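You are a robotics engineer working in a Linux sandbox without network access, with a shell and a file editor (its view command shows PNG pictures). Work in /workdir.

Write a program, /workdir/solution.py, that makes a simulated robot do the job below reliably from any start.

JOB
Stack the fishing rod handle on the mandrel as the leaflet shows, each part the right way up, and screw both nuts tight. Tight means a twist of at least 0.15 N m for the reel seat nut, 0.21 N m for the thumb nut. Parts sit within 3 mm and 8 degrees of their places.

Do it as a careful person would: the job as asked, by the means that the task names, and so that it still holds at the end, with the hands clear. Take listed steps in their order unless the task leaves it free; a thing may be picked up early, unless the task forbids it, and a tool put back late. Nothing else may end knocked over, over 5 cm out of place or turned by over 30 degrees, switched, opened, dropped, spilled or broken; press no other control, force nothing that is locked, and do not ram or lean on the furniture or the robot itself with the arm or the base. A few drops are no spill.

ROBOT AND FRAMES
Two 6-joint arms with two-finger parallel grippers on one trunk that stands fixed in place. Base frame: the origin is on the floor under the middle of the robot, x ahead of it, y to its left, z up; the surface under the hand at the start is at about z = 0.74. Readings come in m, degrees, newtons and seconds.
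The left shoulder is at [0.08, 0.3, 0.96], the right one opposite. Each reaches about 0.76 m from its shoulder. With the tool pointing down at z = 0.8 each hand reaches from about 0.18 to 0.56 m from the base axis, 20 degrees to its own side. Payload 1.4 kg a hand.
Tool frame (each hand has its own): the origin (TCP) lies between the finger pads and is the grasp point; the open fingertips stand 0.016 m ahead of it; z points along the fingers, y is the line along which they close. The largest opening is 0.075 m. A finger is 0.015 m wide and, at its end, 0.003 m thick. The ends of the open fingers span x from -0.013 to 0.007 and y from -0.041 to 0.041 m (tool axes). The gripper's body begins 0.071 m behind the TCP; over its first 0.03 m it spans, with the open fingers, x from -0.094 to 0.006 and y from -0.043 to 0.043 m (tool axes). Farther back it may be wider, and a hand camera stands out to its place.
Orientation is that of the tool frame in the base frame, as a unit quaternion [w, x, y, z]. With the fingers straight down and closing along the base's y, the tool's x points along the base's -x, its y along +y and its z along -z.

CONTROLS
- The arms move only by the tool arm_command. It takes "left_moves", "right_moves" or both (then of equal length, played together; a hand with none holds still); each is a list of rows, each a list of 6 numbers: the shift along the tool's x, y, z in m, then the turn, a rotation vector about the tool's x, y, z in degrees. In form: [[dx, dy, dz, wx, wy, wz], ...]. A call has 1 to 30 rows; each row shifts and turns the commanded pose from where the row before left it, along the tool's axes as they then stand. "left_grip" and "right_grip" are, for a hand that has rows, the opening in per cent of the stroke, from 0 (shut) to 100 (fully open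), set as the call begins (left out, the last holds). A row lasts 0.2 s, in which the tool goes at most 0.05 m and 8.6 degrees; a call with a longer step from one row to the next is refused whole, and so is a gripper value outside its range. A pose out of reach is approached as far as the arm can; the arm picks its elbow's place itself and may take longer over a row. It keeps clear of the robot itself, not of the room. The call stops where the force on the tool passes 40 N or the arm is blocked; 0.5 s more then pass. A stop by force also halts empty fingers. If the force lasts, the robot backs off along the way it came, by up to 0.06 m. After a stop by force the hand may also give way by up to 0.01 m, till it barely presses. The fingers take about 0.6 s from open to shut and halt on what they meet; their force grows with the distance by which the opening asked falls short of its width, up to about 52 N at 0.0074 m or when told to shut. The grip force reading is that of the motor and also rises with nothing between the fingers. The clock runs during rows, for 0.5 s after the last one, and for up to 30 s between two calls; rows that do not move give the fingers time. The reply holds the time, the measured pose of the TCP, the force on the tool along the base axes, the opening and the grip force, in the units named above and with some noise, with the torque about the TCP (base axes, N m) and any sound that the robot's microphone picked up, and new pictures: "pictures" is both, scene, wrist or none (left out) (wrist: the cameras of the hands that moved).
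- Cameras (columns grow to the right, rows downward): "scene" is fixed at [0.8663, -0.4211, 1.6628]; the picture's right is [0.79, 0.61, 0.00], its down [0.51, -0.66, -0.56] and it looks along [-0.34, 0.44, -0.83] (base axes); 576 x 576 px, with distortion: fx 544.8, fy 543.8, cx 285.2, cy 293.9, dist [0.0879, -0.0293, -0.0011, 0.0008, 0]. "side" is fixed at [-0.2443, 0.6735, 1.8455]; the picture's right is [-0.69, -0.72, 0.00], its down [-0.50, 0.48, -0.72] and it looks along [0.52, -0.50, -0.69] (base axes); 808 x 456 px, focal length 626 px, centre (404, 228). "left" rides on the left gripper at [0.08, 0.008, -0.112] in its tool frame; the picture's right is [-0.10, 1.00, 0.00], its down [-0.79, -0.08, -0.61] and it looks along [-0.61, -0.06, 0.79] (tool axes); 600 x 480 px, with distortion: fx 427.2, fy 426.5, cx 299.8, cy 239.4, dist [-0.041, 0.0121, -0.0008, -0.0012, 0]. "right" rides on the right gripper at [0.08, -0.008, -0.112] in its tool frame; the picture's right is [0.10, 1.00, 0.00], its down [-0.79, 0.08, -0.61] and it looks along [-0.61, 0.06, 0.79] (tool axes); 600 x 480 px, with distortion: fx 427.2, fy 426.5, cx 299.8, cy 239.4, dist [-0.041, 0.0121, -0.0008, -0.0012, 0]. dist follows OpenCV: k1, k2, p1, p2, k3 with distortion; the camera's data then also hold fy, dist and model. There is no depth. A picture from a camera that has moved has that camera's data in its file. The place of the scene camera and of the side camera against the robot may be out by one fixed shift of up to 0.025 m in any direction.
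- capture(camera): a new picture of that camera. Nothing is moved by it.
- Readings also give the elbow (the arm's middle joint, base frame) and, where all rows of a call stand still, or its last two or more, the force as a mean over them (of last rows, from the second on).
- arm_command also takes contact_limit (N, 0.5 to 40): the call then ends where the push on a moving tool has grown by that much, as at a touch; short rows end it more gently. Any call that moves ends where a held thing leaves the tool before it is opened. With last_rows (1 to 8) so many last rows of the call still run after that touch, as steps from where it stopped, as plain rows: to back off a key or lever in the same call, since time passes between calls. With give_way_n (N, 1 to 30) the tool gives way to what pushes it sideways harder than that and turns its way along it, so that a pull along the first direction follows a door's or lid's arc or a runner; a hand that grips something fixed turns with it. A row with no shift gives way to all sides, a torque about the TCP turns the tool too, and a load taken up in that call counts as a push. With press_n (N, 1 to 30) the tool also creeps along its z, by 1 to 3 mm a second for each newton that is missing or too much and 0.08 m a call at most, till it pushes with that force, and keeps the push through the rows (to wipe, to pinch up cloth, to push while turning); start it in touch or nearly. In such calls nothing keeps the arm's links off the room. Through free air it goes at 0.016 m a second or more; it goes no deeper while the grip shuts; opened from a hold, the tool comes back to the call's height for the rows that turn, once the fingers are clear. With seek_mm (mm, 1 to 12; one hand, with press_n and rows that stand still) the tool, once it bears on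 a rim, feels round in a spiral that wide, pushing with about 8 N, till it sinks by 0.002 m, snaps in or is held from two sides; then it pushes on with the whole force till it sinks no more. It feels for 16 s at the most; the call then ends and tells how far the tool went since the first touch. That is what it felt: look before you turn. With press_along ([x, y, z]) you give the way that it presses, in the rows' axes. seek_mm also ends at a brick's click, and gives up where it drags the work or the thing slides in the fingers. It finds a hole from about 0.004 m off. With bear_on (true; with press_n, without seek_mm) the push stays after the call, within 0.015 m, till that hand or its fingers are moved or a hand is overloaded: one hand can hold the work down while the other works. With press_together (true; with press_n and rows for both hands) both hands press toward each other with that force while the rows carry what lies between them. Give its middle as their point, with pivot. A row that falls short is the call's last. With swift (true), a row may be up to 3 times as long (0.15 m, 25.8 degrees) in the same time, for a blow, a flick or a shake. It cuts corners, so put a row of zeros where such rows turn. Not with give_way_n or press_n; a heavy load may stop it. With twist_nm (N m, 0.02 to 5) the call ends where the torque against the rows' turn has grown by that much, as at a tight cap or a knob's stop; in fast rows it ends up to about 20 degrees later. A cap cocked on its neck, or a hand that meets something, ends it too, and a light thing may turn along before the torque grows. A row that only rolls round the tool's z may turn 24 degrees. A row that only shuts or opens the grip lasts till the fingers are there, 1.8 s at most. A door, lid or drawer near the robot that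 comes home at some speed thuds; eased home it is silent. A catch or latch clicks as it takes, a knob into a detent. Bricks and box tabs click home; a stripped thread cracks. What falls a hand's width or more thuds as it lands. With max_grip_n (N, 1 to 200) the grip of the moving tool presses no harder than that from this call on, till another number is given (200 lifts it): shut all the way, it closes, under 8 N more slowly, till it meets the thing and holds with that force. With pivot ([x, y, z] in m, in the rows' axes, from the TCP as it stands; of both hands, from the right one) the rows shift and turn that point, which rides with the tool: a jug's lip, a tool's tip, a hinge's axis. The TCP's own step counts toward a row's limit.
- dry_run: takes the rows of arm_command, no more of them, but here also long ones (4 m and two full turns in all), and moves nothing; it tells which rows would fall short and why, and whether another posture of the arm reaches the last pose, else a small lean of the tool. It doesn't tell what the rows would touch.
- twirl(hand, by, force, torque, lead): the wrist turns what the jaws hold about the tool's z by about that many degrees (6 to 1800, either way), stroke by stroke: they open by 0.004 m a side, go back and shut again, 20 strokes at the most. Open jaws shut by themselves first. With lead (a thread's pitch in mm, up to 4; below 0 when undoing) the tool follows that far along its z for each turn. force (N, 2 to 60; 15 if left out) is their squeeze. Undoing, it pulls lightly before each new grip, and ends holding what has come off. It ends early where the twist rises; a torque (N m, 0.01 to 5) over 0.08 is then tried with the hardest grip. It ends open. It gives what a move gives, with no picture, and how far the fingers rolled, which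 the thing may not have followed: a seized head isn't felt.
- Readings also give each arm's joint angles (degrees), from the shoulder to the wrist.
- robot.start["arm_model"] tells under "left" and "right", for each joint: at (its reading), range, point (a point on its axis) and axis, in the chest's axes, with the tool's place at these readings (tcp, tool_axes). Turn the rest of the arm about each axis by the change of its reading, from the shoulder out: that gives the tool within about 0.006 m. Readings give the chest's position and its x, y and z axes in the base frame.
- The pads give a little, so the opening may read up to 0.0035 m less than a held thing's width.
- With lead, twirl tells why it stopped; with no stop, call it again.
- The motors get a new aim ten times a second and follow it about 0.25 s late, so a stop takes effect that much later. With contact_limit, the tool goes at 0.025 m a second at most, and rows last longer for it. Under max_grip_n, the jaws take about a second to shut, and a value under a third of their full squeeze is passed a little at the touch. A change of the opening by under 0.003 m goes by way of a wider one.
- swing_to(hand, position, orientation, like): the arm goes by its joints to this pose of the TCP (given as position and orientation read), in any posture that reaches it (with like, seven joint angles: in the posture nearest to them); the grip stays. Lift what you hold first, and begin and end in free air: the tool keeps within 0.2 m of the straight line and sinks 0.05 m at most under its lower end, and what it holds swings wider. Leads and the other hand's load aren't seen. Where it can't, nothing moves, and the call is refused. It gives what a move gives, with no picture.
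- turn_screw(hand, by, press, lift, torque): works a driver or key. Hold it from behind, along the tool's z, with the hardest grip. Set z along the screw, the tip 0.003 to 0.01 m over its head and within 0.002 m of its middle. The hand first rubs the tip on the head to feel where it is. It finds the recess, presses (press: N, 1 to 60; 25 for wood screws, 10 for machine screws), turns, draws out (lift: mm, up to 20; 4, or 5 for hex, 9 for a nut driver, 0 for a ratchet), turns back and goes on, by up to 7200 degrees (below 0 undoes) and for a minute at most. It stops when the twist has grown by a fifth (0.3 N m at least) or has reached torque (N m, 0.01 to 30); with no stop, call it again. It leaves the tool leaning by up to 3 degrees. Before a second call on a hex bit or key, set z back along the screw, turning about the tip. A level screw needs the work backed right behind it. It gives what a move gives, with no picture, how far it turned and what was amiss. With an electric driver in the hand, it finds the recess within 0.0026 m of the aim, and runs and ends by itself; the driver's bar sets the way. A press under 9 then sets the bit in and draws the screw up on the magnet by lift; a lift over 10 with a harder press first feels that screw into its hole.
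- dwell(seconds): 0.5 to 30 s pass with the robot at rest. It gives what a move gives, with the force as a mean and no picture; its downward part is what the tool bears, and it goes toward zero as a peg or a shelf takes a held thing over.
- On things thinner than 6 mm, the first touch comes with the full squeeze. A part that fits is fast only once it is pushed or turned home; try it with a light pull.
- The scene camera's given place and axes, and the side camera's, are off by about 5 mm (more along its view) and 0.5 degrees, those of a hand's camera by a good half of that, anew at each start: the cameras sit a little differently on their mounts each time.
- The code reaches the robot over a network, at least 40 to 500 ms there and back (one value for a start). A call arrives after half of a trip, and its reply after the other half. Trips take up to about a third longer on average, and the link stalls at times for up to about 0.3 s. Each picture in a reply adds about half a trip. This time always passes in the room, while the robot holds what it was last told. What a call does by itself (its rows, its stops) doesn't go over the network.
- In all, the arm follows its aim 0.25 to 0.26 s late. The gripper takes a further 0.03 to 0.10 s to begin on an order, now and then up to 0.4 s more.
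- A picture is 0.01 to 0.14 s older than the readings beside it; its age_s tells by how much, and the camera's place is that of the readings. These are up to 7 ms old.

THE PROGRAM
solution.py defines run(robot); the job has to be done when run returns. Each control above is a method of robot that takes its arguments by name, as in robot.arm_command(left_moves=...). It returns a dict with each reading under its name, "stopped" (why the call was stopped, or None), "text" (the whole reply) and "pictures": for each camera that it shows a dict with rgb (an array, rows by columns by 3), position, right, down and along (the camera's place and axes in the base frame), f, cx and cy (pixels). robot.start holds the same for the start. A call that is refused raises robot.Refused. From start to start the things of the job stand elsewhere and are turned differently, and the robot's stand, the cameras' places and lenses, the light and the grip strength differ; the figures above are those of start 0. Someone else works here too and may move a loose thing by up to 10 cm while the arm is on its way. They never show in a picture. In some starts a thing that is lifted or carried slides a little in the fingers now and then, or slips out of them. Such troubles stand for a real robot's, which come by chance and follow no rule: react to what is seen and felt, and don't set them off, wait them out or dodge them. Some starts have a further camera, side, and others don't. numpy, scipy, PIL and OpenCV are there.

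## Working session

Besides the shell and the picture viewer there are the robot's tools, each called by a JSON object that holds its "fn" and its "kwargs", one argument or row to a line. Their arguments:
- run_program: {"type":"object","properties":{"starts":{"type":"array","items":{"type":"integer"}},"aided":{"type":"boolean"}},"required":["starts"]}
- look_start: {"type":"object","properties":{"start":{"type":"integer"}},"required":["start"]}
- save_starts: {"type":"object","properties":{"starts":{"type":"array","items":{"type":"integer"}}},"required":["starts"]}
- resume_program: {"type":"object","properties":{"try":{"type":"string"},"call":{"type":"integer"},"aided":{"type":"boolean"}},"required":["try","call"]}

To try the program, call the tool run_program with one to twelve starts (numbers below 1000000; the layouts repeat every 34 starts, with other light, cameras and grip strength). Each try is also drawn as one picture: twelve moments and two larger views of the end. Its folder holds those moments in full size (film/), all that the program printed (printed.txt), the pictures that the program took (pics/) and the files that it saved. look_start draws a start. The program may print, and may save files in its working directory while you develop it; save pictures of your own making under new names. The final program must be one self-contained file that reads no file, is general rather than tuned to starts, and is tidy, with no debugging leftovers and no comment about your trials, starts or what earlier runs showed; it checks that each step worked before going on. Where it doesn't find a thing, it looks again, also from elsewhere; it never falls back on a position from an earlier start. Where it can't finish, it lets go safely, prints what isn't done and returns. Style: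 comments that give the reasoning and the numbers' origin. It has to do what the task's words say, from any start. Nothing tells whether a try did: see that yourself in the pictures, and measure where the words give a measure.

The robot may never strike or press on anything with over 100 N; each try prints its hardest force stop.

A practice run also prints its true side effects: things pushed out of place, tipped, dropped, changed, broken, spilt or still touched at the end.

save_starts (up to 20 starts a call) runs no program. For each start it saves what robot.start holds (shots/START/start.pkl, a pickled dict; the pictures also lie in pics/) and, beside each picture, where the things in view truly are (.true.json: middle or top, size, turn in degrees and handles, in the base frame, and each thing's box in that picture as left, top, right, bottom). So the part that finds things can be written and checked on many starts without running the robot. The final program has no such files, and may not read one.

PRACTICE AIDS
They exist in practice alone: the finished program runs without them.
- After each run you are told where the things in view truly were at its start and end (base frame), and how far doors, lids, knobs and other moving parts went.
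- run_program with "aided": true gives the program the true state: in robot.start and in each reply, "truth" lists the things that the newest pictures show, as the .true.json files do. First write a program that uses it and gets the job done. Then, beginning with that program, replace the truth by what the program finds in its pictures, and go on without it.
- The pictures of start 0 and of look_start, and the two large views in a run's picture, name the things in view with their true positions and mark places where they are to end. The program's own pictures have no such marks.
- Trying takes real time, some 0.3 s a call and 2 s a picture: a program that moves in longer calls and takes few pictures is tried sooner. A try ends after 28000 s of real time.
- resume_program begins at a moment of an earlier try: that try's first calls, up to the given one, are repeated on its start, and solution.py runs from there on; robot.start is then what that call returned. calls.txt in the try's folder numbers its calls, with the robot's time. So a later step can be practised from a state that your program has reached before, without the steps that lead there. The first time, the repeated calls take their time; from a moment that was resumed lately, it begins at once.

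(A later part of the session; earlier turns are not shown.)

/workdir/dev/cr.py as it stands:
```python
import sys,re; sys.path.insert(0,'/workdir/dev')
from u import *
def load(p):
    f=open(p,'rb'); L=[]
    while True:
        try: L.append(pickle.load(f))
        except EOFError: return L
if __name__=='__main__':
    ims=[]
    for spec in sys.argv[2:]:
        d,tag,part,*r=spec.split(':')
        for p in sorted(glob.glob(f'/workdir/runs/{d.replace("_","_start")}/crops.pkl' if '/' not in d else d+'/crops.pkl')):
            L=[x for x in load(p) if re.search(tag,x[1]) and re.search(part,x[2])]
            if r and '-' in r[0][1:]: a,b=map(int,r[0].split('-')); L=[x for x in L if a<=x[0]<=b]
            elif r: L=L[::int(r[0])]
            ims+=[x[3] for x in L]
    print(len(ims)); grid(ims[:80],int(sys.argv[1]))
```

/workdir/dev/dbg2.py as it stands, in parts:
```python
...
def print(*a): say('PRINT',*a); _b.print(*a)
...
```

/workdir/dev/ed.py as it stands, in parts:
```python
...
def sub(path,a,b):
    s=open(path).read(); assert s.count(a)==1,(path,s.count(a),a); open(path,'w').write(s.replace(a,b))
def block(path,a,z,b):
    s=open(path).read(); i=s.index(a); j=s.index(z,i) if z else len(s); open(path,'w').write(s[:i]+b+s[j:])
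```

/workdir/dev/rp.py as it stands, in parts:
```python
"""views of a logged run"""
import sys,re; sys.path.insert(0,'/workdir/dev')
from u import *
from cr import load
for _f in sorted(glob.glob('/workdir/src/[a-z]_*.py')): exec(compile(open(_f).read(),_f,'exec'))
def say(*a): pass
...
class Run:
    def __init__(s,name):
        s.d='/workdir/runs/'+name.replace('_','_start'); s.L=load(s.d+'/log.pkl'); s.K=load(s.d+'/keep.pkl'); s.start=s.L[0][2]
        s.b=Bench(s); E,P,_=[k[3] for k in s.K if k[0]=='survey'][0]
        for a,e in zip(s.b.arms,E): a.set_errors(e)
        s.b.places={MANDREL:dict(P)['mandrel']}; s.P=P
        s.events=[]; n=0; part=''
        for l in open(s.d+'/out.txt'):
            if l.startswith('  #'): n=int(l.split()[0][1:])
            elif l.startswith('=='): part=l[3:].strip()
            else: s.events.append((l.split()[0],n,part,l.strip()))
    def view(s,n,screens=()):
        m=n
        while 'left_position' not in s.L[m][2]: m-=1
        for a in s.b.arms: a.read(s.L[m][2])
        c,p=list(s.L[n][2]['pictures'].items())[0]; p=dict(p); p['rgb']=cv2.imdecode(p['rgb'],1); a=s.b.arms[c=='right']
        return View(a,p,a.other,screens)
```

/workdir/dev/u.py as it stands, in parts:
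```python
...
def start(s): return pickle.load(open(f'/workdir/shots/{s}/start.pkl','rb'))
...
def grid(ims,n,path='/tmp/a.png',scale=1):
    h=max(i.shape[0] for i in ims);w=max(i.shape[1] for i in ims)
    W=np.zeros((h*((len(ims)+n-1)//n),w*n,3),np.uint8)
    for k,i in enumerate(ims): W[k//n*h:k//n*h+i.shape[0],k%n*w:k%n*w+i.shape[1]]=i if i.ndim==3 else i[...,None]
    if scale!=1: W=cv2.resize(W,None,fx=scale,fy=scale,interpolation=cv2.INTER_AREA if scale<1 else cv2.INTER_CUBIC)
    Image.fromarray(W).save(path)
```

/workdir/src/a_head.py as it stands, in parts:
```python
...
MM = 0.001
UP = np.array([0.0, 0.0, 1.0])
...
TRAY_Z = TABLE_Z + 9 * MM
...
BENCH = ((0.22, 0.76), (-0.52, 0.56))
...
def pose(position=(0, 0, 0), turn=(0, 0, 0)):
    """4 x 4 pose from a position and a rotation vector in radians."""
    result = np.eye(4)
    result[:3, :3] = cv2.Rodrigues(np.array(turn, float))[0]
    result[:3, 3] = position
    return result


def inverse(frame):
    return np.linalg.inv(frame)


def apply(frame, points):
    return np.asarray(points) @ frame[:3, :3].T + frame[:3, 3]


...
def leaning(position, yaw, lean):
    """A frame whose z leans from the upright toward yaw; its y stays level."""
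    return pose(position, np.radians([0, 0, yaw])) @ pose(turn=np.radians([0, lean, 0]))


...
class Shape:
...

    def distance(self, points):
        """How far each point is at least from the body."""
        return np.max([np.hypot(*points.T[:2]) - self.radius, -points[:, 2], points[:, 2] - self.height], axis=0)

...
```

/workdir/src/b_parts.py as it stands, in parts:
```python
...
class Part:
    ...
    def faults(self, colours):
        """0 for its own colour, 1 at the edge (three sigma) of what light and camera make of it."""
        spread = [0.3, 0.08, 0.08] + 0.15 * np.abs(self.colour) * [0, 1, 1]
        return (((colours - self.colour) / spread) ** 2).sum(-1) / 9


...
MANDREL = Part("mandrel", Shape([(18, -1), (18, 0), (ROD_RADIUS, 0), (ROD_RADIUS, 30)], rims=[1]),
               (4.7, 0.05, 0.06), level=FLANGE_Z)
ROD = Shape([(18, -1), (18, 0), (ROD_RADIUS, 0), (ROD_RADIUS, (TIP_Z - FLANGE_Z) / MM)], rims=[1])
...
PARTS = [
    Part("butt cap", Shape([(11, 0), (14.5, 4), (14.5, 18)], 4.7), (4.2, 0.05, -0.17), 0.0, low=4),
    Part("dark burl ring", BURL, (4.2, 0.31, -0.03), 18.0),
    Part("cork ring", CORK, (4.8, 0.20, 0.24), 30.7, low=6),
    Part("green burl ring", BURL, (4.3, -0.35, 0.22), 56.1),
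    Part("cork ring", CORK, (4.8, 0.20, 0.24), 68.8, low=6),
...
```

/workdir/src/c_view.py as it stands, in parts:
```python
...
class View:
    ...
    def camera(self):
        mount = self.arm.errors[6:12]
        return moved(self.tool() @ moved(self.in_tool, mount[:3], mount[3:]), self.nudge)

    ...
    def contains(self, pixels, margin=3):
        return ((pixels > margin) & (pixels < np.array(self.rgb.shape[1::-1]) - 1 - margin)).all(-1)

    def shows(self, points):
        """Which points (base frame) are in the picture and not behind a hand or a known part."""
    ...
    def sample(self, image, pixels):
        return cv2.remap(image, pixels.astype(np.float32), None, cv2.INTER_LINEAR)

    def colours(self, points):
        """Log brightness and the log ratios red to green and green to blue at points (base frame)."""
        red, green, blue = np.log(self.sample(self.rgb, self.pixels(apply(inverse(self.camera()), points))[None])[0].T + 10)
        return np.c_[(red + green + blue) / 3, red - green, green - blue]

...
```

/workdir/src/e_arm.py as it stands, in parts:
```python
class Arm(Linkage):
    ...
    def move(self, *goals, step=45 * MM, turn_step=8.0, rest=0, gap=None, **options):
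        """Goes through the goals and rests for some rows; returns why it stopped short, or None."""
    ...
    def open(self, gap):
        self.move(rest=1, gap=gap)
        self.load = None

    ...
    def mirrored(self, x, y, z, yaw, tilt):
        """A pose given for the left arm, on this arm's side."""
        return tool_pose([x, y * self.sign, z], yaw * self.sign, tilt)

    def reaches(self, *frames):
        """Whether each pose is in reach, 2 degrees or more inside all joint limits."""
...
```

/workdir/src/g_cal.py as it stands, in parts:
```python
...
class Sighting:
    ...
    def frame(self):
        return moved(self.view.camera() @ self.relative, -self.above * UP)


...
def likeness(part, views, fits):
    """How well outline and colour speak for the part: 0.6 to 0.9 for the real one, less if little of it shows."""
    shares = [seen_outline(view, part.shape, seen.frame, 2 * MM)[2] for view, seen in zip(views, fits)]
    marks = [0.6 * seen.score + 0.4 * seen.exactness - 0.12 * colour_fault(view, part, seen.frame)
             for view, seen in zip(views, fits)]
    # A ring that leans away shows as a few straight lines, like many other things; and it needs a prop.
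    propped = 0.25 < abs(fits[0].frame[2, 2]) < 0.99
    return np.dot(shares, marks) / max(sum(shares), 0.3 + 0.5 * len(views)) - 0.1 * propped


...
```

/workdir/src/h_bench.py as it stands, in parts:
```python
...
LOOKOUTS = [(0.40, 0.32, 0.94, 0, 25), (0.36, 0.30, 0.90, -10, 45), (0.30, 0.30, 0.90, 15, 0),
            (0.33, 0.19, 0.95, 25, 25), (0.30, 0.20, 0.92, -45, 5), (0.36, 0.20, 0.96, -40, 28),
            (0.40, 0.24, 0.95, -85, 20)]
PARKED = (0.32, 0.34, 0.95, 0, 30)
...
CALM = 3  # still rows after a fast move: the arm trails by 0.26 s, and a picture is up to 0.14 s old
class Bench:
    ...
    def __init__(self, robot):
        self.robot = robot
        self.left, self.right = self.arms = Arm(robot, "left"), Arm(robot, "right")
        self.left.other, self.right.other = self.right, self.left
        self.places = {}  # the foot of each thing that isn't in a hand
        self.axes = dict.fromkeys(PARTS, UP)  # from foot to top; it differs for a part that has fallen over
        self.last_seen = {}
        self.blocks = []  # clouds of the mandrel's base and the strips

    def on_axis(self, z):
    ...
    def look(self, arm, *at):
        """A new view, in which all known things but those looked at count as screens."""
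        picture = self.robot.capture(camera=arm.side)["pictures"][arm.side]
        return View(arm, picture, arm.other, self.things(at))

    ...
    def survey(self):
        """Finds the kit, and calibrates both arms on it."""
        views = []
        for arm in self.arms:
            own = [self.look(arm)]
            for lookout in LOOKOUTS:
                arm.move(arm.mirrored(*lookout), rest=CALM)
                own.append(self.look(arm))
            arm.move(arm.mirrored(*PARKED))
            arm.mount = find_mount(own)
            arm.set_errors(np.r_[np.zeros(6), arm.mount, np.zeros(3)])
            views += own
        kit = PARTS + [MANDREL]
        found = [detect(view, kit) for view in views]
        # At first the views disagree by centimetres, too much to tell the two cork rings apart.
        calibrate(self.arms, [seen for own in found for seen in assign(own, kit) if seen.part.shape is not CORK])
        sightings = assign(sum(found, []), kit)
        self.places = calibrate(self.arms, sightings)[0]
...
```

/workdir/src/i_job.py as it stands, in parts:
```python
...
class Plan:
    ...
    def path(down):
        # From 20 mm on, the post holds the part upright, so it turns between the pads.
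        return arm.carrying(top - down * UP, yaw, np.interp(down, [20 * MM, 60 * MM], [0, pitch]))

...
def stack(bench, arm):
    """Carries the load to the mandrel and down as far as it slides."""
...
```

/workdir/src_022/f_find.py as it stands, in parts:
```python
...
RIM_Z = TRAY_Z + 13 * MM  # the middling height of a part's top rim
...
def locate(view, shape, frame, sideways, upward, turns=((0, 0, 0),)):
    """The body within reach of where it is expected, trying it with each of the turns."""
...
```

```bash
cd /workdir; python3 dev/cr.py 7 033_27:.:thumb:600-668; grep -n "def grid" -A6 dev/u.py; sed -n 60,150p src/c_view.py
```

```text
16
22:def grid(ims,n,path='/tmp/a.png',scale=1):
23-    h=max(i.shape[0] for i in ims);w=max(i.shape[1] for i in ims)
24-    W=np.zeros((h*((len(ims)+n-1)//n),w*n,3),np.uint8)
25-    for k,i in enumerate(ims): W[k//n*h:k//n*h+i.shape[0],k%n*w:k%n*w+i.shape[1]]=i if i.ndim==3 else i[...,None]
26-    if scale!=1: W=cv2.resize(W,None,fx=scale,fy=scale,interpolation=cv2.INTER_AREA if scale<1 else cv2.INTER_CUBIC)
27-    Image.fromarray(W).save(path)
        red, green, blue = np.log(self.sample(self.rgb, self.pixels(apply(inverse(self.camera()), points))[None])[0].T + 10)
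        return np.c_[(red + green + blue) / 3, red - green, green - blue]

    def normals(self, points, tangents):
        along = unit(tangents[..., :2] - points[..., :2] / points[..., 2:] * tangents[..., 2:])
        return np.stack([-along[..., 1], along[..., 0]], -1)

    def edges(self, pixels, normals):
        """Colour contrast across the normals, less where the edge runs another way."""
        gx, gy = (self.sample(slope, pixels) for slope in self.slopes)
        normals = normals.astype(np.float32)
        across = ((gx * normals[..., :1] + gy * normals[..., 1:]) ** 2).sum(-1)
        return np.sqrt(across) * (across / ((gx ** 2 + gy ** 2).sum(-1) + 1e-9)) ** 2


FAINT = 0.02


def clarity(contrast):
    """0 to 1: a faint true edge counts nearly as much as a glint."""
    return contrast ** 2 / (contrast ** 2 + FAINT ** 2)


def seen_outline(view, shape, frame, spacing=MM):
    """The outline's points and tangents in the camera's frame, and the share of it that shows."""
    camera = view.camera()
    points, tangents = shape.outline(apply(inverse(frame), camera[:3, 3]), spacing)
    shown = np.ones(len(points), bool) if isinstance(shape, Fingers) else view.shows(apply(frame, points))
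    into = inverse(camera) @ frame
    return apply(into, points[shown]), tangents[shown] @ into[:3, :3].T, shown.mean()


def shift_scores(view, shape, frame, shifts, spacing=2 * MM):
    """How much of the outline lies on edges for each shift of the frame, and the share that shows."""
    points, tangents, share = seen_outline(view, shape, frame, spacing)
    if not len(points):
        return np.zeros(len(shifts)), 0.0
    points = (points + (shifts @ view.camera()[:3, :3])[:, None]).astype(np.float32)
    return clarity(view.edges(view.pixels(points), view.normals(points, tangents))).mean(1), share


def lattice(*spans):
    """All sums of the given (direction, reach, step) ranges."""
    shifts = np.zeros((1, 3))
    for direction, reach, step in spans:
        count = int(round(reach / step))
        line = np.arange(-count, count + 1)[:, None] * step * np.asarray(direction)
        shifts = (shifts[:, None] + line).reshape(-1, 3)
    return shifts


@dataclass
class Fit:
    frame: np.ndarray
    covariance: np.ndarray
    score: float  # the share of the outline that has an edge near it
    exactness: float  # the share that has it within about half a pixel


def fit(views, shape, frame, spread, reaches=(4, 3, 2, 2, 2)):
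    """Pulls the outline onto the nearest edges; spread is the prior of shift and turn."""
    start, spread = frame, np.maximum(spread, 1e-7)
    for reach in reaches:
        matrix = np.diag(spread ** -2.0)
        vector = matrix @ np.concatenate(difference(start, frame))
        marks = []
        for view in views:
            points, tangents, _ = seen_outline(view, shape, frame)
            if len(points) < 8:
                continue
            camera = view.camera()
            pixels, normals = view.pixels(points), view.normals(points, tangents)
            steps = np.arange(-reach - 0.5, reach + 0.6, 0.5)
            contrast = view.edges(pixels[:, None] + steps[:, None] * normals[:, None], normals[:, None])
            score = clarity(contrast[:, len(steps) // 2])
            contrast = cv2.GaussianBlur(contrast, (3, 1), 0)
            left, middle, right = contrast[:, :-2], contrast[:, 1:-1], contrast[:, 2:]
            merit = np.sqrt(middle) * (middle >= left) * (middle >= right) * np.exp(-(steps[1:-1] / reach) ** 2)
            best = np.arange(len(points)), merit.argmax(1)
            bend = 2 * middle[best] - left[best] - right[best]
            miss = steps[1:-1][best[1]] + 0.25 * (right[best] - left[best]) / np.maximum(bend, 1e-9)
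            weight = (merit[best] > 0) * clarity(middle[best]) / (1 + (miss / (0.4 * reach)) ** 2)
            marks += zip(score, weight * np.exp(-miss ** 2))
            slope = np.c_[normals, -(normals * points[:, :2]).sum(1) / points[:, 2]]
            slope = (slope * view.focal[0] / points[:, 2:]) @ camera[:3, :3].T
            slope = np.c_[slope, np.cross(apply(camera, points) - frame[:3, 3], slope)]
            matrix += slope.T @ (slope * weight[:, None])
            vector += slope.T @ (weight * miss)
        step = np.linalg.solve(matrix, vector)
        frame = moved(frame, step[:3], step[3:])
    return Fit(frame, np.linalg.inv(matrix), *np.mean(marks or [(0, 0)], axis=0))
```

View /tmp/a.png

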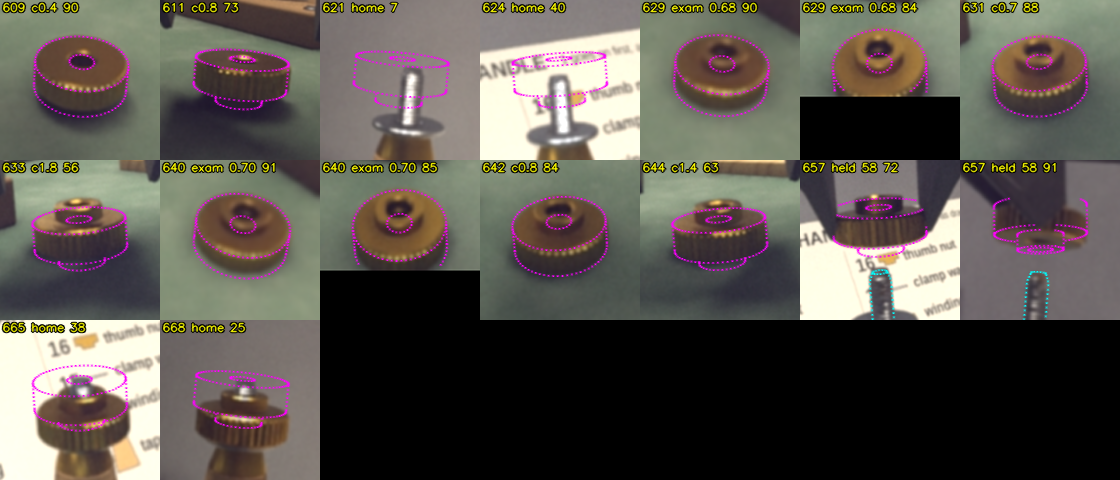

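```bash
cd /workdir; awk '/^== wind/{f=1} f' runs/033_start29/out.txt | grep -v ' cap ' | cut -c1-150 | head -50; echo; awk '/^== reel seat nut/{f=1} f' runs/033_start31/out.txt | grep -v ' cap ' | cut -c1-150 | grep -v '^travel' | head -52 | tail -42
```

```text
== winding check
plan right 15 0 52 0 0.04
travel right [0, 2, 4] 3.6 [0. 0.]
  #554 arm t847/2121 R13 [ 406.6 -210.9  827.3] F[-1.5  0.3  0.3] Tz0.04 g35.0/0
sight 0.93 0.05 [ 1.9  0.7 -1.4]
  #556 arm t849/2123 R5 [ 432.7 -202.8  780.3] F[-0.4 -0.8  0.4] Tz0.0 g35.0/0
sight 0.79 0.3 [ 3.6  2.8 -1.9]
foot [ 441.  -198.1  747.9] [ 1.4  1.5 -1.2]
  #558 arm t850/2125 R2 [ 434.  -200.8  763.8] F[-0.9  0.4  1.4] Tz0.0 g35.0/0
  #559 arm t851/2126 R1 [ 435.1 -200.5  761. ] F[ 0.2 -0.6  2.7] Tz0.02 g35.0/0
  #560 arm t852/2127 R1 [ 435.1 -201.6  760.9] F[ 0.  -0.3  1.7] Tz-0.01 g35.0/0
  #561 arm t852/2128 R1 [ 434.9 -202.3  761.4] F[ 0.6  0.1 -0.3] Tz-0.05 g35.0/0
  #562 arm t853/2129 R1 [ 434.3 -200.8  761.3] F[ 0.8  0.5 -0.7] Tz0.02 g35.0/0
  #563 arm t854/2131 R1 [ 433.9 -202.   761.5] F[-1.6 -0.8  1.2] Tz-0.05 g35.0/0
  #564 arm t855/2131 R1 [ 433.8 -202.2  761.5] F[-1.2  0.4  1.2] Tz-0.03 g35.0/0
  #565 arm t857/2134 R1 [ 434.9 -201.9  761.7] F[0.1 1.  1.3] Tz-0.01 g17.2/7
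  #566 arm t859/2136 R6 [ 432.6 -202.9  803.8] F[-0.7  0.   0.4] Tz-0.02 g16.6/4
travel left [0, 4] 1.2 [0.]
  #567 arm t860/2138 L6 [431.8 147.8 964.8] F[ 0.7 -1.1 -0.5] Tz0.02 g74.8/0
travel right [0, 9, 6] 7.0 [0.  1.2]
  #568 arm t864/2142 R16 [ 436.   -31.5 1021.4] F[1.2 0.6 1. ] Tz0.02 g0.0/27 heard: thud stopped in row 10 (right hand): the held thing left the tool
PRINT winding check: it left the fingers
  #569 arm t865/2142 R1 [ 435.8  -31.2 1021.6] F[-0.7  0.5 -0.6] Tz0.02 g35.0/0
  #570 arm t866/2143 R4 [ 403.2  -53.8 1047.1] F[ 1.   0.4 -0.2] Tz0.0 g35.0/0
travel left [0, 4] 3.0 [0.]
  #571 arm t869/2145 L10 [318.1 340.5 943.1] F[-1.  0. -1.] Tz-0.02 g74.8/0
travel right [0, 4] 1.4 [0.]
  #572 arm t871/2147 R6 [ 453.3   19.2 1032.8] F[-0.9 -0.5 -0.5] Tz-0.02 g35.0/0
home winding check 0.34 [-1.8  0.3 -0. ] 1.62
travel right [0, 4] 5.4 [0.]
  #574 arm t874/2151 R15 [ 323.9 -337.3  947.6] F[0.9 0.4 1.2] Tz-0.01 g75.0/0
travel left [0, 4] 4.0 [0.]
  #575 arm t878/2153 L12 [ 450.7   92.2 1026.7] F[ 0.1  1.9 -0.4] Tz-0.02 g34.8/0
home winding check 0.38 [-1.  -2.7  2.1] 2.08
PRINT winding check: it isn't on the rod
== winding check
travel right [0, 4] 2.0 [0.]
  #577 arm t880/2156 R7 [ 354.2 -221.5  878.2] F[-0.7  0.7  0.8] Tz0.01 g75.0/0
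search winding check 0.68 [525.6  21.3 754.6]
search winding check 0.66 [428.7 -97.2 752.7]
search winding check 0.59 [ 718.7 -196.7  751.6]
search winding check 0.57 [ 368.9 -111.1  751.5]
search winding check 0.57 [ 444.3 -293.4  753.7]
search winding check 0.55 [ 492.8 -293.3  755. ]
inspect 1 0.68 [528.2  25.6 754.1] [ 7.8 -4.1  4.8] 743.6 []
plan left -18 12 55 61 626.89
travel left [0, 2, 7, 4] 789.8 [  0.   42.5 741.9]
  #579 arm t897/2187 L16 [440.3  66.  820.8] F[-1.7  0.1  0.5] Tz0.0 g34.8/0 stopped in row 14 (left hand): the force on the tool passed its limit at 
PRINT winding check: stopped in row 14 (left hand): the force on the tool passed its limit at 42 N (the readings are from after the stop); the command
== winding check

  #408 arm t618/1366 R6 [ 465.1 -224.3  803.1] F[ 0.2  0.4 -1.9] Tz0.0 g23.8/25
  #409 arm t620/1369 R16 [ 449.6 -103.7  944.8] F[ 0.  -0.8 -0.8] Tz-0.01 g0.0/33 stopped in row 7 (right hand): the held thing left the tool; the com
PRINT reel seat nut: it left the fingers
  #410 arm t622/1371 R1 [ 449.8 -103.1  945.6] F[ 0.4 -0.7 -1.1] Tz0.01 g40.0/0
  #411 arm t624/1371 R4 [ 413.9 -119.5  971.1] F[0.6 0.3 0.4] Tz-0.01 g40.0/0
  #412 arm t626/1373 L10 [323.  338.9 947.7] F[ 0.5 -0.5 -0.2] Tz0.01 g74.5/0
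  #413 arm t629/1375 R8 [455.1  17.5 995. ] F[-0.7  0.5 -1.2] Tz-0.02 g40.0/0
home reel seat nut 0.35 [ 2.9 -1.8 -2.2] 0.06
  #415 arm t633/1379 R14 [ 320.5 -339.1  947. ] F[-0.1 -0.6 -0.1] Tz-0.03 g75.0/0
  #416 arm t636/1381 L12 [451.1  89.8 994. ] F[-0.1 -0.5  0.8] Tz0.02 g40.6/0
home reel seat nut 0.43 [-1.3 -2.2 -2.6] 0.11
PRINT reel seat nut: it isn't on the rod
== reel seat nut
  #418 arm t638/1384 R7 [ 378.7 -237.2  877.8] F[-2.2  0.1 -0.1] Tz-0.01 g75.0/0
search reel seat nut 0.61 [489.7  -9.  755.9]
search reel seat nut 0.61 [ 463.6 -170.2  761.6]
search reel seat nut 0.6 [519.1  -6.5 753.4]
inspect 1 0.6 [498.6 -15.3 760.4] [0.2 5.9 8. ] 748.7 []
  #420 arm t653/1406 R9 [ 443.2 -200.3  855.4] F[-0.9  0.3 -0.2] Tz-0.02 g75.0/0
  #422 arm t657/1410 R13 [ 432.1 -162.5  860. ] F[-0.2 -0.6  0.1] Tz0.02 g75.0/0
inspect 3 0.54 [ 469.2 -166.4  754.4] [-0. -0. 10.] 748.9 []
inspect 1 0.42 [510.5 -16.1 758.4] [0.1 7.3 6.9] 745.7 []
  #424 arm t668/1425 R12 [ 415.5 -291.7  876.6] F[ 1.2  0.2 -0.3] Tz0.02 g75.0/0
search reel seat nut 0.61 [ 464.6 -173.1  764.4]
search reel seat nut 0.61 [513.9  -7.1 755.7]
search reel seat nut 0.57 [652.4   5.  756.9]
  #426 arm t684/1449 R6 [ 441.7 -204.5  859.8] F[0.  0.7 0.3] Tz0.0 g75.0/0
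  #428 arm t688/1454 R13 [ 432.  -163.2  859.2] F[-0.9  0.2  0.2] Tz0.01 g75.0/0
inspect 3 0.56 [ 468.4 -165.2  757. ] [ 0.6 -3.6  9.3] 747.3 []
inspect 1 0.61 [523.6  -8.6 756.3] [0.1 4.6 8.9] 745.8 []
inspect 1 0.57 [652.    4.6 757.1] [4.3 1.5 8.9] 746.6 []
  #430 arm t699/1470 R5 [ 390.4 -178.7  874.6] F[ 0.   0.2 -0.6] Tz0.02 g75.0/0
search reel seat nut 0.59 [ 460.9 -163.9  765.3]
search reel seat nut 0.58 [ 734.2 -324.8  754.5]
inspect 1 0.56 [ 731.1 -323.4  756. ] [ 9.3 -3.3 -1.9] 742.9 []
  #432 arm t713/1491 R9 [ 464.3 -204.5  878.6] F[-1.1 -0.4 -0.3] Tz-0.03 g75.0/0
search reel seat nut 0.72 [637.9  41.8 757.7]
search reel seat nut 0.62 [521.1  -7.2 756.4]
search reel seat nut 0.57 [ 468.2 -167.8  759.6]
inspect 1 0.71 [637.   39.4 757. ] [ 7.8 -4.   4.9] 743.7 []
plan left -36 -12 40 61 1.21
  #434 arm t736/1523 L20 [606.5  66.8 828.8] F[0.4 0.4 0.9] Tz0.02 g40.6/0
```

```bash
cd /workdir; sed -n 1,59p src/c_view.py; cat src/f_find.py; sed -n 1,94p src/g_cal.py; cut -c1-200 dev/cal_.py
```

```text
# ------------------------------------------------------------------ seeing

class View:
    """One picture of a hand camera, with the readings that go with it."""

    def __init__(self, arm, picture, other=None, screens=()):
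        self.arm, self.reading, self.screens = arm, arm.reading, screens
        self.hands = [(hand, hand.reading) for hand in (arm, other) if hand]
        self.focal = np.array([picture["f"], picture.get("fy", picture["f"])])
        self.centre = np.array([picture["cx"], picture["cy"]])
        self.lens = np.array(picture.get("dist", np.zeros(5)), float)
        given = pose(picture["position"])
        axes = np.array([picture["right"], picture["down"], picture["along"]]).T
        given[:3, :3] = Rotation.from_matrix(axes).as_matrix()
        self.in_tool = inverse(self.reading.pose) @ given
        self.nudge = np.zeros(3)
        matrix = np.diag([*self.focal, 1.0])
        matrix[:2, 2] = self.centre
        rgb = np.asarray(picture["rgb"], np.float32)
        maps = cv2.initUndistortRectifyMap(matrix, self.lens, None, matrix, rgb.shape[1::-1], cv2.CV_32FC1)
        rgb = cv2.remap(rgb, *maps, cv2.INTER_LINEAR, borderMode=cv2.BORDER_REPLICATE)
        self.rgb = cv2.GaussianBlur(rgb, (0, 0), 0.7)
        # Gradients relative to the local brightness: black parts get edges too.
        level = cv2.GaussianBlur(rgb.mean(2), (0, 0), 4)[..., None] + 30
        self.slopes = [cv2.Sobel(self.rgb, cv2.CV_32F, 1 - k, k, scale=1 / 8) / level for k in (0, 1)]

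    def tool(self):
        return self.arm.true_pose(self.reading)

    def camera(self):
        mount = self.arm.errors[6:12]
        return moved(self.tool() @ moved(self.in_tool, mount[:3], mount[3:]), self.nudge)

    def pixels(self, points):
        """Pixels of points given in the camera's frame."""
        return points[..., :2] / np.maximum(points[..., 2:], 0.01) * self.focal + self.centre

    def contains(self, pixels, margin=3):
        return ((pixels > margin) & (pixels < np.array(self.rgb.shape[1::-1]) - 1 - margin)).all(-1)

    def shows(self, points):
        """Which points (base frame) are in the picture and not behind a hand or a known part."""
        camera = self.camera()
        shown = self.contains(self.pixels(apply(inverse(camera), points)))
        for arm, reading in self.hands:
            nudge, margin = (self.nudge, 0.7 * MM) if arm is self.arm else (0.0, 1.5 * MM)
            into = inverse(moved(arm.true_pose(reading), nudge))
            shown &= ~hand_model(round(reading.gap / MM)).hides(apply(into, points), apply(into, camera[:3, 3]), margin)
        for shape, foot in self.screens:
            shown &= ~shape.hides(points - foot, camera[:3, 3] - foot)
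        return shown

    def sample(self, image, pixels):
        return cv2.remap(image, pixels.astype(np.float32), None, cv2.INTER_LINEAR)

    def colours(self, points):
        """Log brightness and the log ratios red to green and green to blue at points (base frame)."""


# ------------------------------------------------------------ finding parts

RIM_Z = TRAY_Z + 13 * MM  # the middling height of a part's top rim


def rims(view, count=40):
    """Middles of level circles, found in the picture redrawn as a plan at RIM_Z."""
    camera = view.camera()
    axes = [np.arange(max(low, at - 0.45), min(high, at + 0.45), MM) for at, (low, high) in zip(camera[:2, 3], BENCH)]
    plan = np.stack(np.meshgrid(*axes, [RIM_Z]), -1)[:, :, 0]
    pixels = view.pixels(apply(inverse(camera), plan))
    image = np.log(view.sample(view.rgb, pixels) + 30)
    gx, gy = (cv2.Sobel(image, cv2.CV_32F, 1 - k, k, scale=1 / 8) for k in (0, 1))
    power = (gx ** 2 + gy ** 2).sum(2)
    weight = view.contains(pixels) / (power + FAINT ** 2)
    # Edge directions as doubled angles, so that dark on light counts as light on dark.
    doubled = [(gx ** 2 - gy ** 2).sum(2) * weight, 2 * (gx * gy).sum(2) * weight]
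    y, x = np.mgrid[-21:22, -21:22]
    answers = []
    for radius in np.geomspace(4.5, 19, 16):
        ring = np.exp(-(np.hypot(x, y) - radius) ** 2 / 0.7)
        answers.append(sum(cv2.filter2D(field, -1, ring / ring.sum() * wave(2 * np.arctan2(y, x)))
                           for field, wave in zip(doubled, (np.cos, np.sin))))
    answer = np.max(answers, axis=0)
    peaks = (answer == cv2.dilate(answer, np.ones((11, 11)))) & (answer > 0.35)
    places = plan[peaks][np.argsort(-answer[peaks])]
    return places[view.shows(places)][:count]


def along_ray(view, point, z):
    """Where the line of sight through the point is at the height z."""
    eye = view.camera()[:3, 3]
    return eye + (point - eye) * (z - eye[2]) / (point[2] - eye[2])


def sight_axes(view, point):
    """Unit vectors across, up and along the line of sight."""
    along = unit(point - view.camera()[:3, 3])
    across = unit(np.cross(along, UP))
    return across, np.cross(across, along), along


def find_mount(views):
    """The camera's true seat on the gripper, from where the fingertips show."""
    found = []
    for view in views:
        tool, camera, fingers = view.tool(), view.camera(), Fingers(view.reading.gap)
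        right, down, along = camera[:3, :3].T
        shifts = lattice((right, 8 * MM, 0.7 * MM), (down, 8 * MM, 0.7 * MM), (along, 10 * MM, 2 * MM))
        best = shifts[shift_scores(view, fingers, tool, shifts)[0].argmax()]
        seen = fit([view], fingers, moved(tool, best), [4 * MM] * 3 + [0.005] * 3)
        found.append(np.concatenate(difference(inverse(seen.frame) @ camera, view.in_tool)))
    return np.median(found, axis=0)


def joint_scores(views, shape, frame, shifts, spacing=2 * MM):
    """shift_scores over several views, each counted by how much of the outline it shows."""
    scores, shares = zip(*(shift_scores(view, shape, frame, shifts, spacing) for view in views))
    return np.dot(shares, scores) / (sum(shares) + 1e-9)


def find_tip(view, place, reach):
    """The mandrel's tip near a place: where the rod's flanks end in a chamfer."""
    across, up, along = sight_axes(view, place)
    shifts = lattice((across, reach, 0.25 * MM), (UP, reach, 0.25 * MM))
    flanks, end, beyond = (shift_scores(view, shape, pose(place), shifts, MM)[0]
                           for shape in (TIP.shape, TIP_END, BEYOND_TIP))
    merit = 2 * flanks + end - 0.5 * beyond - 0.15 * (np.linalg.norm(shifts, axis=1) / reach) ** 2
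    return fit([view], TIP.shape, pose(place + shifts[merit.argmax()]), [0.7 * MM] * 3 + [0.005] * 3, (2, 1.5, 1.5))


def locate(view, shape, frame, sideways, upward, turns=((0, 0, 0),)):
    """The body within reach of where it is expected, trying it with each of the turns."""
    across, up, along = sight_axes(view, frame[:3, 3])
    shifts = lattice((across, sideways, 0.5 * MM), (up, upward, 0.5 * MM), (along, 4 * MM, 4 * MM))
    merit = np.array([shift_scores(view, shape, moved(frame, turn=turn), shifts)[0] for turn in turns])
    # Of two matches that are nearly as good, the one nearer to the expected pose wins.
    merit -= 0.05 * (np.linalg.norm(shifts, axis=1) / sideways) ** 2 + 0.15 * np.linalg.norm(turns, axis=1)[:, None]
    turn, shift = np.unravel_index(merit.argmax(), merit.shape)
    spread = [2 * MM] * 3 + [0.05 if len(turns) > 1 else 0.01] * 3
    return fit([view], shape, moved(frame, shifts[shift], turns[turn]), spread, (3, 2, 2, 2))


def block_yaw(views, block, place):
    """The direction of a block's long side, from -90 to 90 degrees."""
    def score(yaw):
        return joint_scores(views, block, pose(place, np.radians(yaw) * UP), np.zeros((1, 3)))[0]
    return max(range(-90, 90, 3), key=score)


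# -------------------------------------------------------------- calibration

class Sighting:
    """Where a thing showed in one view, kept relative to the camera."""

    def __init__(self, view, part, seen, above=0.0, plumb=False):
        self.view, self.part, self.above, self.score = view, part, above, seen.score
        self.relative = inverse(view.camera()) @ seen.frame
        ray = seen.frame[:3, 3] - view.camera()[:3, 3]
        covariance = seen.covariance.copy()
        covariance[:3, :3] += (0.003 ** 2 * ray @ ray) * np.eye(3) + 0.03 ** 2 * np.outer(ray, ray)
        covariance[3:, 3:] += (0.003 if plumb else 0.3) ** 2 * np.eye(3)
        self.whitening = np.linalg.inv(np.linalg.cholesky(covariance))

    def frame(self):
        return moved(self.view.camera() @ self.relative, -self.above * UP)


def triangulate(sightings, z, doubt=2 * MM):
    """The place that agrees best with all sightings of one thing, and with a height z of that doubt."""
    weights = [(sighting.whitening.T @ sighting.whitening)[:3, :3] for sighting in sightings]
    pulls = [weight @ sighting.frame()[:3, 3] for weight, sighting in zip(weights, sightings)]
    firmness = UP / doubt ** 2
    return np.linalg.solve(sum(weights) + np.diag(firmness), sum(pulls) + firmness * z)


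ERROR_SPREAD = np.r_[np.radians([0.7, 1.5, 1.0, 3.0, 1.5, 3.0]), [0.3 * MM] * 3, [0.002] * 3, [4 * MM] * 3]


def calibrate(arms, sightings):
    """Adjusts the arms' errors and the things' places till all sightings agree; returns the places."""
    parts = list(dict.fromkeys(sighting.part for sighting in sightings))
    owner = np.array([parts.index(sighting.part) for sighting in sightings])
    whitening = np.array([sighting.whitening for sighting in sightings])

    def seen_with(errors):
        for arm, own in zip(arms, errors.reshape(2, -1)):
            arm.set_errors(own)
        frames = np.array([sighting.frame() for sighting in sightings])
        return np.c_[frames[:, :3, 3], Rotation.from_matrix(frames[:, :3, :3]).as_rotvec()]

    errors = np.concatenate([arm.errors for arm in arms])
    places = np.array([np.median(seen_with(errors)[owner == k, :3], axis=0) for k in range(len(parts))])
    places[:, 2] = [part.level for part in parts]
    expected = np.concatenate([np.r_[np.zeros(6), arm.mount, np.zeros(3)] for arm in arms] + list(places))
    firmness = np.concatenate([ERROR_SPREAD] * 2 + [[1.0, 1.0, 0.4 * MM]] * len(parts)) ** -2.0
    by_place = -np.einsum("np,ij->nipj", np.eye(len(parts))[owner], np.eye(6, 3)).reshape(len(owner), 6, -1)
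    for tolerances in ((30, 15, 8, 5), (5, 3, 3), (2, 2, 2)):
        slope = np.stack([seen_with(errors + step) for step in np.eye(30) * 1e-5], -1)
        seen = seen_with(errors)
        slope = whitening @ np.concatenate([(slope - seen[..., None]) / 1e-5, by_place], -1)
        miss = np.einsum("nij,nj->ni", whitening, seen - np.c_[places[owner], 0 * places[owner]])
        step = np.zeros(len(expected))
        for tolerance in tolerances:
            weight = 1 / (1 + ((miss + slope @ step) ** 2).sum(1) / tolerance ** 2)
            matrix = np.einsum("n,nij,nik->jk", weight, slope, slope) + np.diag(firmness)
            pull = firmness * (expected - np.r_[errors, places.ravel()])
            step = np.linalg.solve(matrix, pull - np.einsum("n,nij,ni->j", weight, slope, miss))
        errors, places = errors + step[:30], places + step[30:].reshape(-1, 3)
    seen_with(errors)
    return dict(zip(parts, places)), weight


def colour_fault(view, part, frame):
    """How far the colour of what shows there is from the part's; middling where it is hidden."""
    points = apply(frame, part.shape.surface(apply(inverse(frame), view.camera()[:3, 3])))
    points = points[view.shows(points)]
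    return part.faults(np.median(view.colours(points), axis=0)) if len(points) > 4 else 0.5


def detect(view, parts):
    """Sightings of everything in the view that looks like one of the parts, standing upright."""
    sightings = []
    for rim, part in product(rims(view), {part.name: part for part in parts}.values()):
        for height in set(part.shape.rims[-2:, 1]):
            frame = pose(along_ray(view, rim, part.level + height) - height * UP)
            if colour_fault(view, part, frame) > 1.5:
                continue
            across, up, along = sight_axes(view, rim)
            shifts = lattice((across, 1.5 * MM, 0.5 * MM), (up, 1.5 * MM, 0.5 * MM), (along, 15 * MM, 15 * MM))
            scores, share = shift_scores(view, part.shape, frame, shifts)
            if share < 0.6 or scores.max() < 0.6:
                continue
            seen = fit([view], part.shape, moved(frame, shifts[scores.argmax()]), [5 * MM] * 3 + [0.02] * 3)
            seen.score -= 0.25 * colour_fault(view, part, seen.frame)
            if seen.score > 0.6:
                sightings.append(Sighting(view, part, seen))
    return sightings


def assign(sightings, parts):
    """Gives each part the place where most speaks for it; returns the sightings that agree."""


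CAL = {'022_23': ([0.3998, 0.3005, 0.8842, 0.4003, -0.3011, 0.8844], [[-0.00545, -0.00105, -0.00614, 0.03588, -0.04237, 0.01632, -0.00088, 0.00017, -0.00187, -0.00268, -0.00419, 0.00286, 0.0011, -0.00

def quick(robot):
    robot=spy(robot); bench=Bench(robot); here=np.r_[robot.start['left_position'],robot.start['right_position']]
    nm=min(CAL,key=lambda k:np.linalg.norm(here-CAL[k][0])); _,E,P=CAL[nm]; say('cal',nm,np.linalg.norm(here-CAL[nm][0])); P=list(P)
    for a,e in zip(bench.arms,E): a.set_errors(np.array(e)); a.mount=np.array(e[6:12])
    for p in PARTS+[MANDREL]:
        q=[q for q in P if q[0]==p.name]
        if q: P.remove(q[0]); bench.places[p]=np.array(q[0][1])
    bench.blocks.append(apply(pose(bench.on_axis(BASE_Z),UP*np.pi/2),BASE.cloud()))
    return robot,bench
def named(n): return [p for p in PARTS if n in p.name][0]
def true_foot(bench,arm,part):
    bench.look(arm); t=true_now(part.name)
    return (np.array(t[0][0])-UP*part.shape.height/2,t[0][2]) if t else (None,None)
```

```bash
cd /workdir; cat runs/033*/out.txt | grep '^travel' | sed 's/.*\] \([0-9.]*\) \[/\1 [/' | sort -n | awk '$1>14' | tr '\n' ';' | cut -c1-1500; echo; cat runs/033*/out.txt | grep '^plan' | awk '$7>1.5{print $4,$5,$6,$7}' | tr '\n' ';'; python3 - <<'E'
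import pickle,glob
s=pickle.load(open(sorted(glob.glob('/workdir/shots/*/start.pkl'))[0],'rb')); print(s['arm_model']['left']['range'],s['arm_model']['left']['at'])
E
df -h /workdir | tail -1
```

```text
15.1 [ 0.  11.9];20.8 [15.6];23.0 [17.8];23.0 [17.8];23.1 [17.9];24.8 [ 0.  20.4];27.4 [21.6  0. ];49.5 [43.9  0.4];49.9 [44.5  0.2];54.4 [49.1  0.3];55.3 [ 0.  48.7];56.9 [51.2  0.4];142.8 [  0.  120.4  15.1];165.7 [ 18.  139.5   0. ];284.5 [278.5];551.9 [ 69.4   1.2 473.1];637.1 [631.3];638.5 [632.7];639.7 [633.9];640.5 [636.5];653.7 [ 27.1 621.2];653.8 [ 27.1 621.2];654.6 [ 27.7 621.2];668.6 [667.8];669.7 [  0.   26.7 637.2];789.8 [  0.   42.5 741.9];807.2 [  0.   66.5 732.3];901.6 [165.9 732.4];

-18 52 0 1.62;-30 52 0 1.6;-18 40 28 565.18;-18 40 28 565.18;-66 49 56 5.59;36 55 -95 43.55;-72 49 56 8.86;42 49 28 600.43;42 49 28 600.43;-72 49 0 1.57;12 55 61 626.89;12 55 61 626.89;-54 55 61 627.84;12 55 61 626.89;-54 55 61 627.84;12 55 61 626.89;-54 55 61 627.84;12 55 61 626.89;-54 55 61 627.84;-66 40 32 1.89;66 52 0 1.52;-6 52 0 1.53;0 40 0 1.59;18 58 0 4.18;-18 52 0 1.63;-36 49 0 2.18;-18 52 0 1.51;-24 52 0 1.52;[[-148.0, 173.0], [-88.0, 118.0], [0.0, 0.0], [2.0, 175.0], [-88.0, 88.0], [2.0, 178.0], [-118.0, 118.0]] [0.08, 27.07, 0.0, 92.76, 60.56, 90.21, -0.1]
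/dev/vda        252G  8.5G   73G  11% /
```

```bash
cd /workdir; cp -r src src_033; cat > dev/flip.py <<'E'
import sys; sys.path.insert(0,'/workdir/dev')
from rp import *
import collections
R=collections.defaultdict(list)
def over(shape,frame): return frame@leaning(shape.height*UP,0,180)
for d in sorted(sum([glob.glob('/workdir/runs/'+a) for a in sys.argv[1:]],[])):
    nm=d.split("/")[-1].replace("start",""); r=Run(nm)
    for tag,n,name,data in r.K:
        if tag not in('held','foot'): continue
        part=[p for p in PARTS if p.name==name][0]; sh=part.shape
        if sh.reversible: continue
        if tag=='held': v=r.view(n-1); F=data[0]
        else: v=r.view(n); F=pose(data)
        a,b=(locate(v,sh,f,3*MM,7*MM) for f in (F,over(sh,F)))
        R[name,tag].append(f'{(a.score-b.score)*100:.0f}/{(a.exactness-b.exactness)*100:.0f}')
for k in R: print(*k,*R[k])
E
OMP_NUM_THREADS=1 python3 dev/flip.py '033*'
```

```text
butt cap foot 8/2 -0/10 13/14 8/4 1/18 13/19 6/-0 21/11 7/4 7/9 -2/11 5/-1
butt cap held 38/27 28/25 36/24 41/25 36/23 24/21 31/20 37/21 29/17 19/9 32/20 38/25
reel seat foot 25/26 37/9 26/16 29/21 23/3 33/24 33/14 27/8 24/6 31/9 16/12 28/20
reel seat held 24/29 20/15 17/-1 23/12 28/12 22/6 23/11 25/10 21/6 38/22 28/20 14/7 19/8 23/9
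sliding hood foot 10/13 14/18 12/10 15/18 8/13 14/10 14/15 10/5 17/15 13/13 20/18 12/13
sliding hood held 8/1 6/1 1/-8 10/2 3/-1 4/3 2/-1 7/7 2/2 16/6 4/-2 2/-1 7/4 16/6 8/4 13/13 15/4 11/13 8/10 11/16 6/-1 5/3 3/3 3/22 7/3 4/5
tapered foregrip foot 29/15 44/27 39/27 47/19 33/12 23/16 41/29 46/32 46/32 44/29 34/22
tapered foregrip held 25/11 31/13 24/9 25/1 20/3 29/29 27/12 26/21 29/13 17/-18 24/10 19/10
winding check foot 23/18 23/25 22/23 22/25 20/6 20/15 20/20 21/25 19/16 14/25 21/15 24/23 21/25 22/4 9/27
winding check held 11/-2 13/14 8/4 9/3 11/10 7/10 6/-5 17/28 10/2 3/1
thumb nut foot 35/20 13/11 -9/-9 33/19 22/22 30/19 23/12 28/20 33/28 33/21 37/23
thumb nut held 46/40 -12/11 36/27 39/37 43/44 34/39 32/1 39/22 35/20 40/39 34/39 38/32
```

```bash
cd /workdir; cat > /tmp/e.py <<'E'
import sys; sys.path.insert(0,'/workdir/dev')
from ed import *
A,C,F,G,H,J=['/workdir/src/'+f for f in('a_head.py','c_view.py','f_find.py','g_cal.py','h_bench.py','i_job.py')]
sub(A,'''    def distance(self, points):
        """How far each point is at least from the body."""''','''    def turned_over(self, frame):
        return frame @ leaning(self.height * UP, 0, 180)

    def distance(self, points):
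        """How far each point is at least from the body."""''')
block(C,"        red, green, blue = np.log(","\n    def normals",'''        pixels = self.pixels(apply(inverse(self.camera()), points))
        red, green, blue = cv2.split(np.log(self.sample(self.rgb, pixels.reshape(len(points), -1, 2)) + 10))
        return np.dstack([(red + green + blue) / 3, red - green, green - blue]).reshape(points.shape)
''')
block(F,"def rims(","    image = np.log",'''def plan_grid(view, z, step):
    """A level grid of points over as much of the bench as lies within 0.45 m of the camera."""
    axes = [np.arange(max(low, at - 0.45), min(high, at + 0.45), step)
            for at, (low, high) in zip(view.camera()[:2, 3], BENCH)]
    return np.stack(np.meshgrid(*axes, [z]), -1)[:, :, 0]


def rims(view, count=40):
    """Middles of level circles, found in the picture redrawn as a plan at RIM_Z."""
    plan = plan_grid(view, RIM_Z, MM)
    pixels = view.pixels(apply(inverse(view.camera()), plan))
''')
sub(F,"def along_ray(",'''def arrivals(view, before, part):
    """Spots that have taken on the part's colour since an earlier view from the same lookout."""
    plan = plan_grid(view, TRAY_Z, MM)
    now, then = view.colours(plan), before.colours(plan)
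    inside = np.all([each.contains(each.pixels(apply(inverse(each.camera()), plan))) for each in (view, before)], 0)
    # The arm doesn't come back to quite the same pose, so edges may have shifted by 2 mm.
    lowest, highest = (spread(then, np.ones((5, 5))) for spread in (cv2.erode, cv2.dilate))
    change = np.linalg.norm(now - np.clip(now, lowest, highest), axis=2)
    answer = cv2.GaussianBlur(inside * np.minimum(change / 0.1, 1) ** 2 / (1 + part.faults(now) ** 2), (0, 0), 7)
    peaks = (answer == cv2.dilate(answer, np.ones((21, 21)))) & (answer > 0.1)
    places = plan[peaks][np.argsort(-answer[peaks])]
    view.answer = answer  #DEV
    return places[view.shows(places)][:6]


def along_ray(''')
sub(G,"- 0.1 * propped","- 0.05 * propped")
sub(H,'''        self.last_seen = {}
''','''        self.last_seen = {}
        self.lookouts = []  # poses, each with the view from there at the beginning
''')
sub(H,'''        for arm in self.arms:
            own = [self.look(arm)]
            for lookout in LOOKOUTS:
                arm.move(arm.mirrored(*lookout), rest=CALM)
                own.append(self.look(arm))
            arm.move(arm.mirrored(*PARKED))
''','''        at_start = [self.look(arm) for arm in self.arms]
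        self.right.move(self.right.mirrored(*PARKED))
        for arm, first in zip(self.arms, at_start):
            own = [first]
            for lookout in LOOKOUTS:
                arm.move(arm.mirrored(*lookout), rest=CALM)
                own.append(self.look(arm))
                self.lookouts.append((arm.mirrored(*lookout), own[-1]))
            arm.move(arm.mirrored(*PARKED))
''')
E
python3 /tmp/e.py; cat > /tmp/a.py <<'E'
import sys; sys.path.insert(0,'/workdir/dev')
from rp import *
r=Run('033_29'); ns=[n for n in range(40) if r.L[n][0]=='capture'][:16]; V=[r.view(n) for n in ns]
a=r.b.left
print([a.reaches(a.mirrored(*l)) for l in LOOKOUTS])
xs=np.arange(.76,.19,-.03); ys=np.arange(.54,-.55,-.03)
P=np.array([(x,y,.745) for x in xs for y in ys])
for v in V: v.screens=[(ROD,r.b.places[MANDREL])]; v.hands=v.hands[:1]
c=sum(v.shows(P)*(np.linalg.norm(P-v.camera()[:3,3],axis=1)<.55) for k,v in enumerate(V) if k%8).reshape(len(xs),-1)
for x,row in zip(xs,c): print('%.2f'%x,*row)
grid([v.rgb.astype(np.uint8)[::-1,::-1] for k,v in enumerate(V) if k%8],5,scale=.45)
E
python3 /tmp/a.py
```

```text
[True, True, True, True, True, True, True]
0.76 0 0 0 0 0 1 1 1 1 1 0 0 0 0 0 0 0 0 0 0 0 0 0 0 0 0 0 0 0 0 0 0 0 0 0 0 0
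0.73 0 0 1 1 2 2 2 2 2 2 3 3 2 0 0 0 0 0 0 0 0 0 0 0 2 3 3 2 2 2 2 2 1 1 1 0 0
0.70 1 2 2 1 2 2 2 2 2 4 3 3 2 3 3 2 1 1 2 0 0 1 3 2 4 3 3 2 2 2 2 2 1 2 2 2 1
0.67 1 2 2 2 2 2 3 3 3 5 4 5 4 4 4 5 5 4 3 4 4 4 4 3 3 4 4 4 2 2 2 2 1 2 2 2 1
0.64 1 1 2 3 3 3 4 4 4 5 4 5 5 5 5 5 6 6 6 6 5 5 5 4 5 5 5 5 4 4 4 2 2 2 2 2 1
0.61 1 1 3 3 3 4 4 4 4 5 5 5 6 5 5 6 7 7 11 7 6 5 5 5 6 5 5 5 4 4 4 4 3 3 2 1 1
0.58 1 1 3 3 3 4 4 4 4 5 5 5 6 5 5 6 10 9 9 10 8 5 5 5 6 5 6 5 4 4 4 4 3 3 2 1 1
0.55 1 1 2 4 3 4 4 4 4 4 5 5 6 5 6 8 8 8 8 8 9 8 5 5 6 5 6 4 4 4 4 4 4 3 2 1 1
0.52 0 2 2 3 3 3 4 4 4 5 4 5 6 6 6 7 5 3 5 8 9 10 7 5 6 5 5 5 4 4 4 4 3 2 2 2 1
0.49 0 2 2 2 3 3 3 3 3 4 4 4 7 6 8 8 8 6 6 8 8 9 9 6 6 4 5 5 4 4 3 3 3 2 2 2 0
0.46 1 1 1 1 2 2 2 2 3 3 2 2 4 9 8 9 7 6 6 7 7 9 9 8 5 4 5 5 4 3 3 2 1 1 1 1 1
0.43 1 1 1 1 1 2 2 2 3 3 2 3 4 6 7 6 6 6 6 6 7 8 7 8 6 3 3 3 3 2 2 2 1 1 1 2 1
0.40 1 1 2 1 1 2 2 2 2 3 3 3 3 4 4 6 6 6 6 6 6 5 5 4 4 3 3 3 2 2 2 2 1 2 2 1 1
0.37 0 1 1 1 2 1 2 2 2 3 2 2 3 4 4 4 5 6 6 5 5 5 4 4 4 2 2 2 2 2 2 1 2 2 1 1 0
0.34 0 1 1 1 1 2 2 1 1 1 2 2 4 4 4 4 4 5 4 5 5 4 4 4 4 2 2 1 1 1 1 1 2 1 1 1 0
0.31 0 0 1 1 1 1 1 1 1 1 1 2 3 4 3 4 4 4 5 5 5 5 3 3 3 2 1 1 1 1 1 1 1 1 1 0 0
0.28 0 0 0 1 1 1 1 1 1 1 1 0 2 2 2 4 3 3 4 4 3 3 3 4 4 3 1 1 1 1 1 1 1 1 1 0 0
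0.25 0 0 0 1 1 0 0 0 0 0 0 0 2 3 3 3 3 3 4 4 4 3 3 3 3 2 0 0 0 0 0 1 1 1 0 0 0
0.22 0 0 0 0 0 0 0 0 0 0 0 0 2 2 3 3 3 4 4 4 4 3 3 2 1 1 0 0 0 0 0 0 0 0 0 0 0
0.19 0 0 0 0 0 0 0 0 0 0 0 0 0 0 1 2 4 4 4 3 3 2 2 1 0 0 0 0 0 0 0 0 0 0 0 0 0
```

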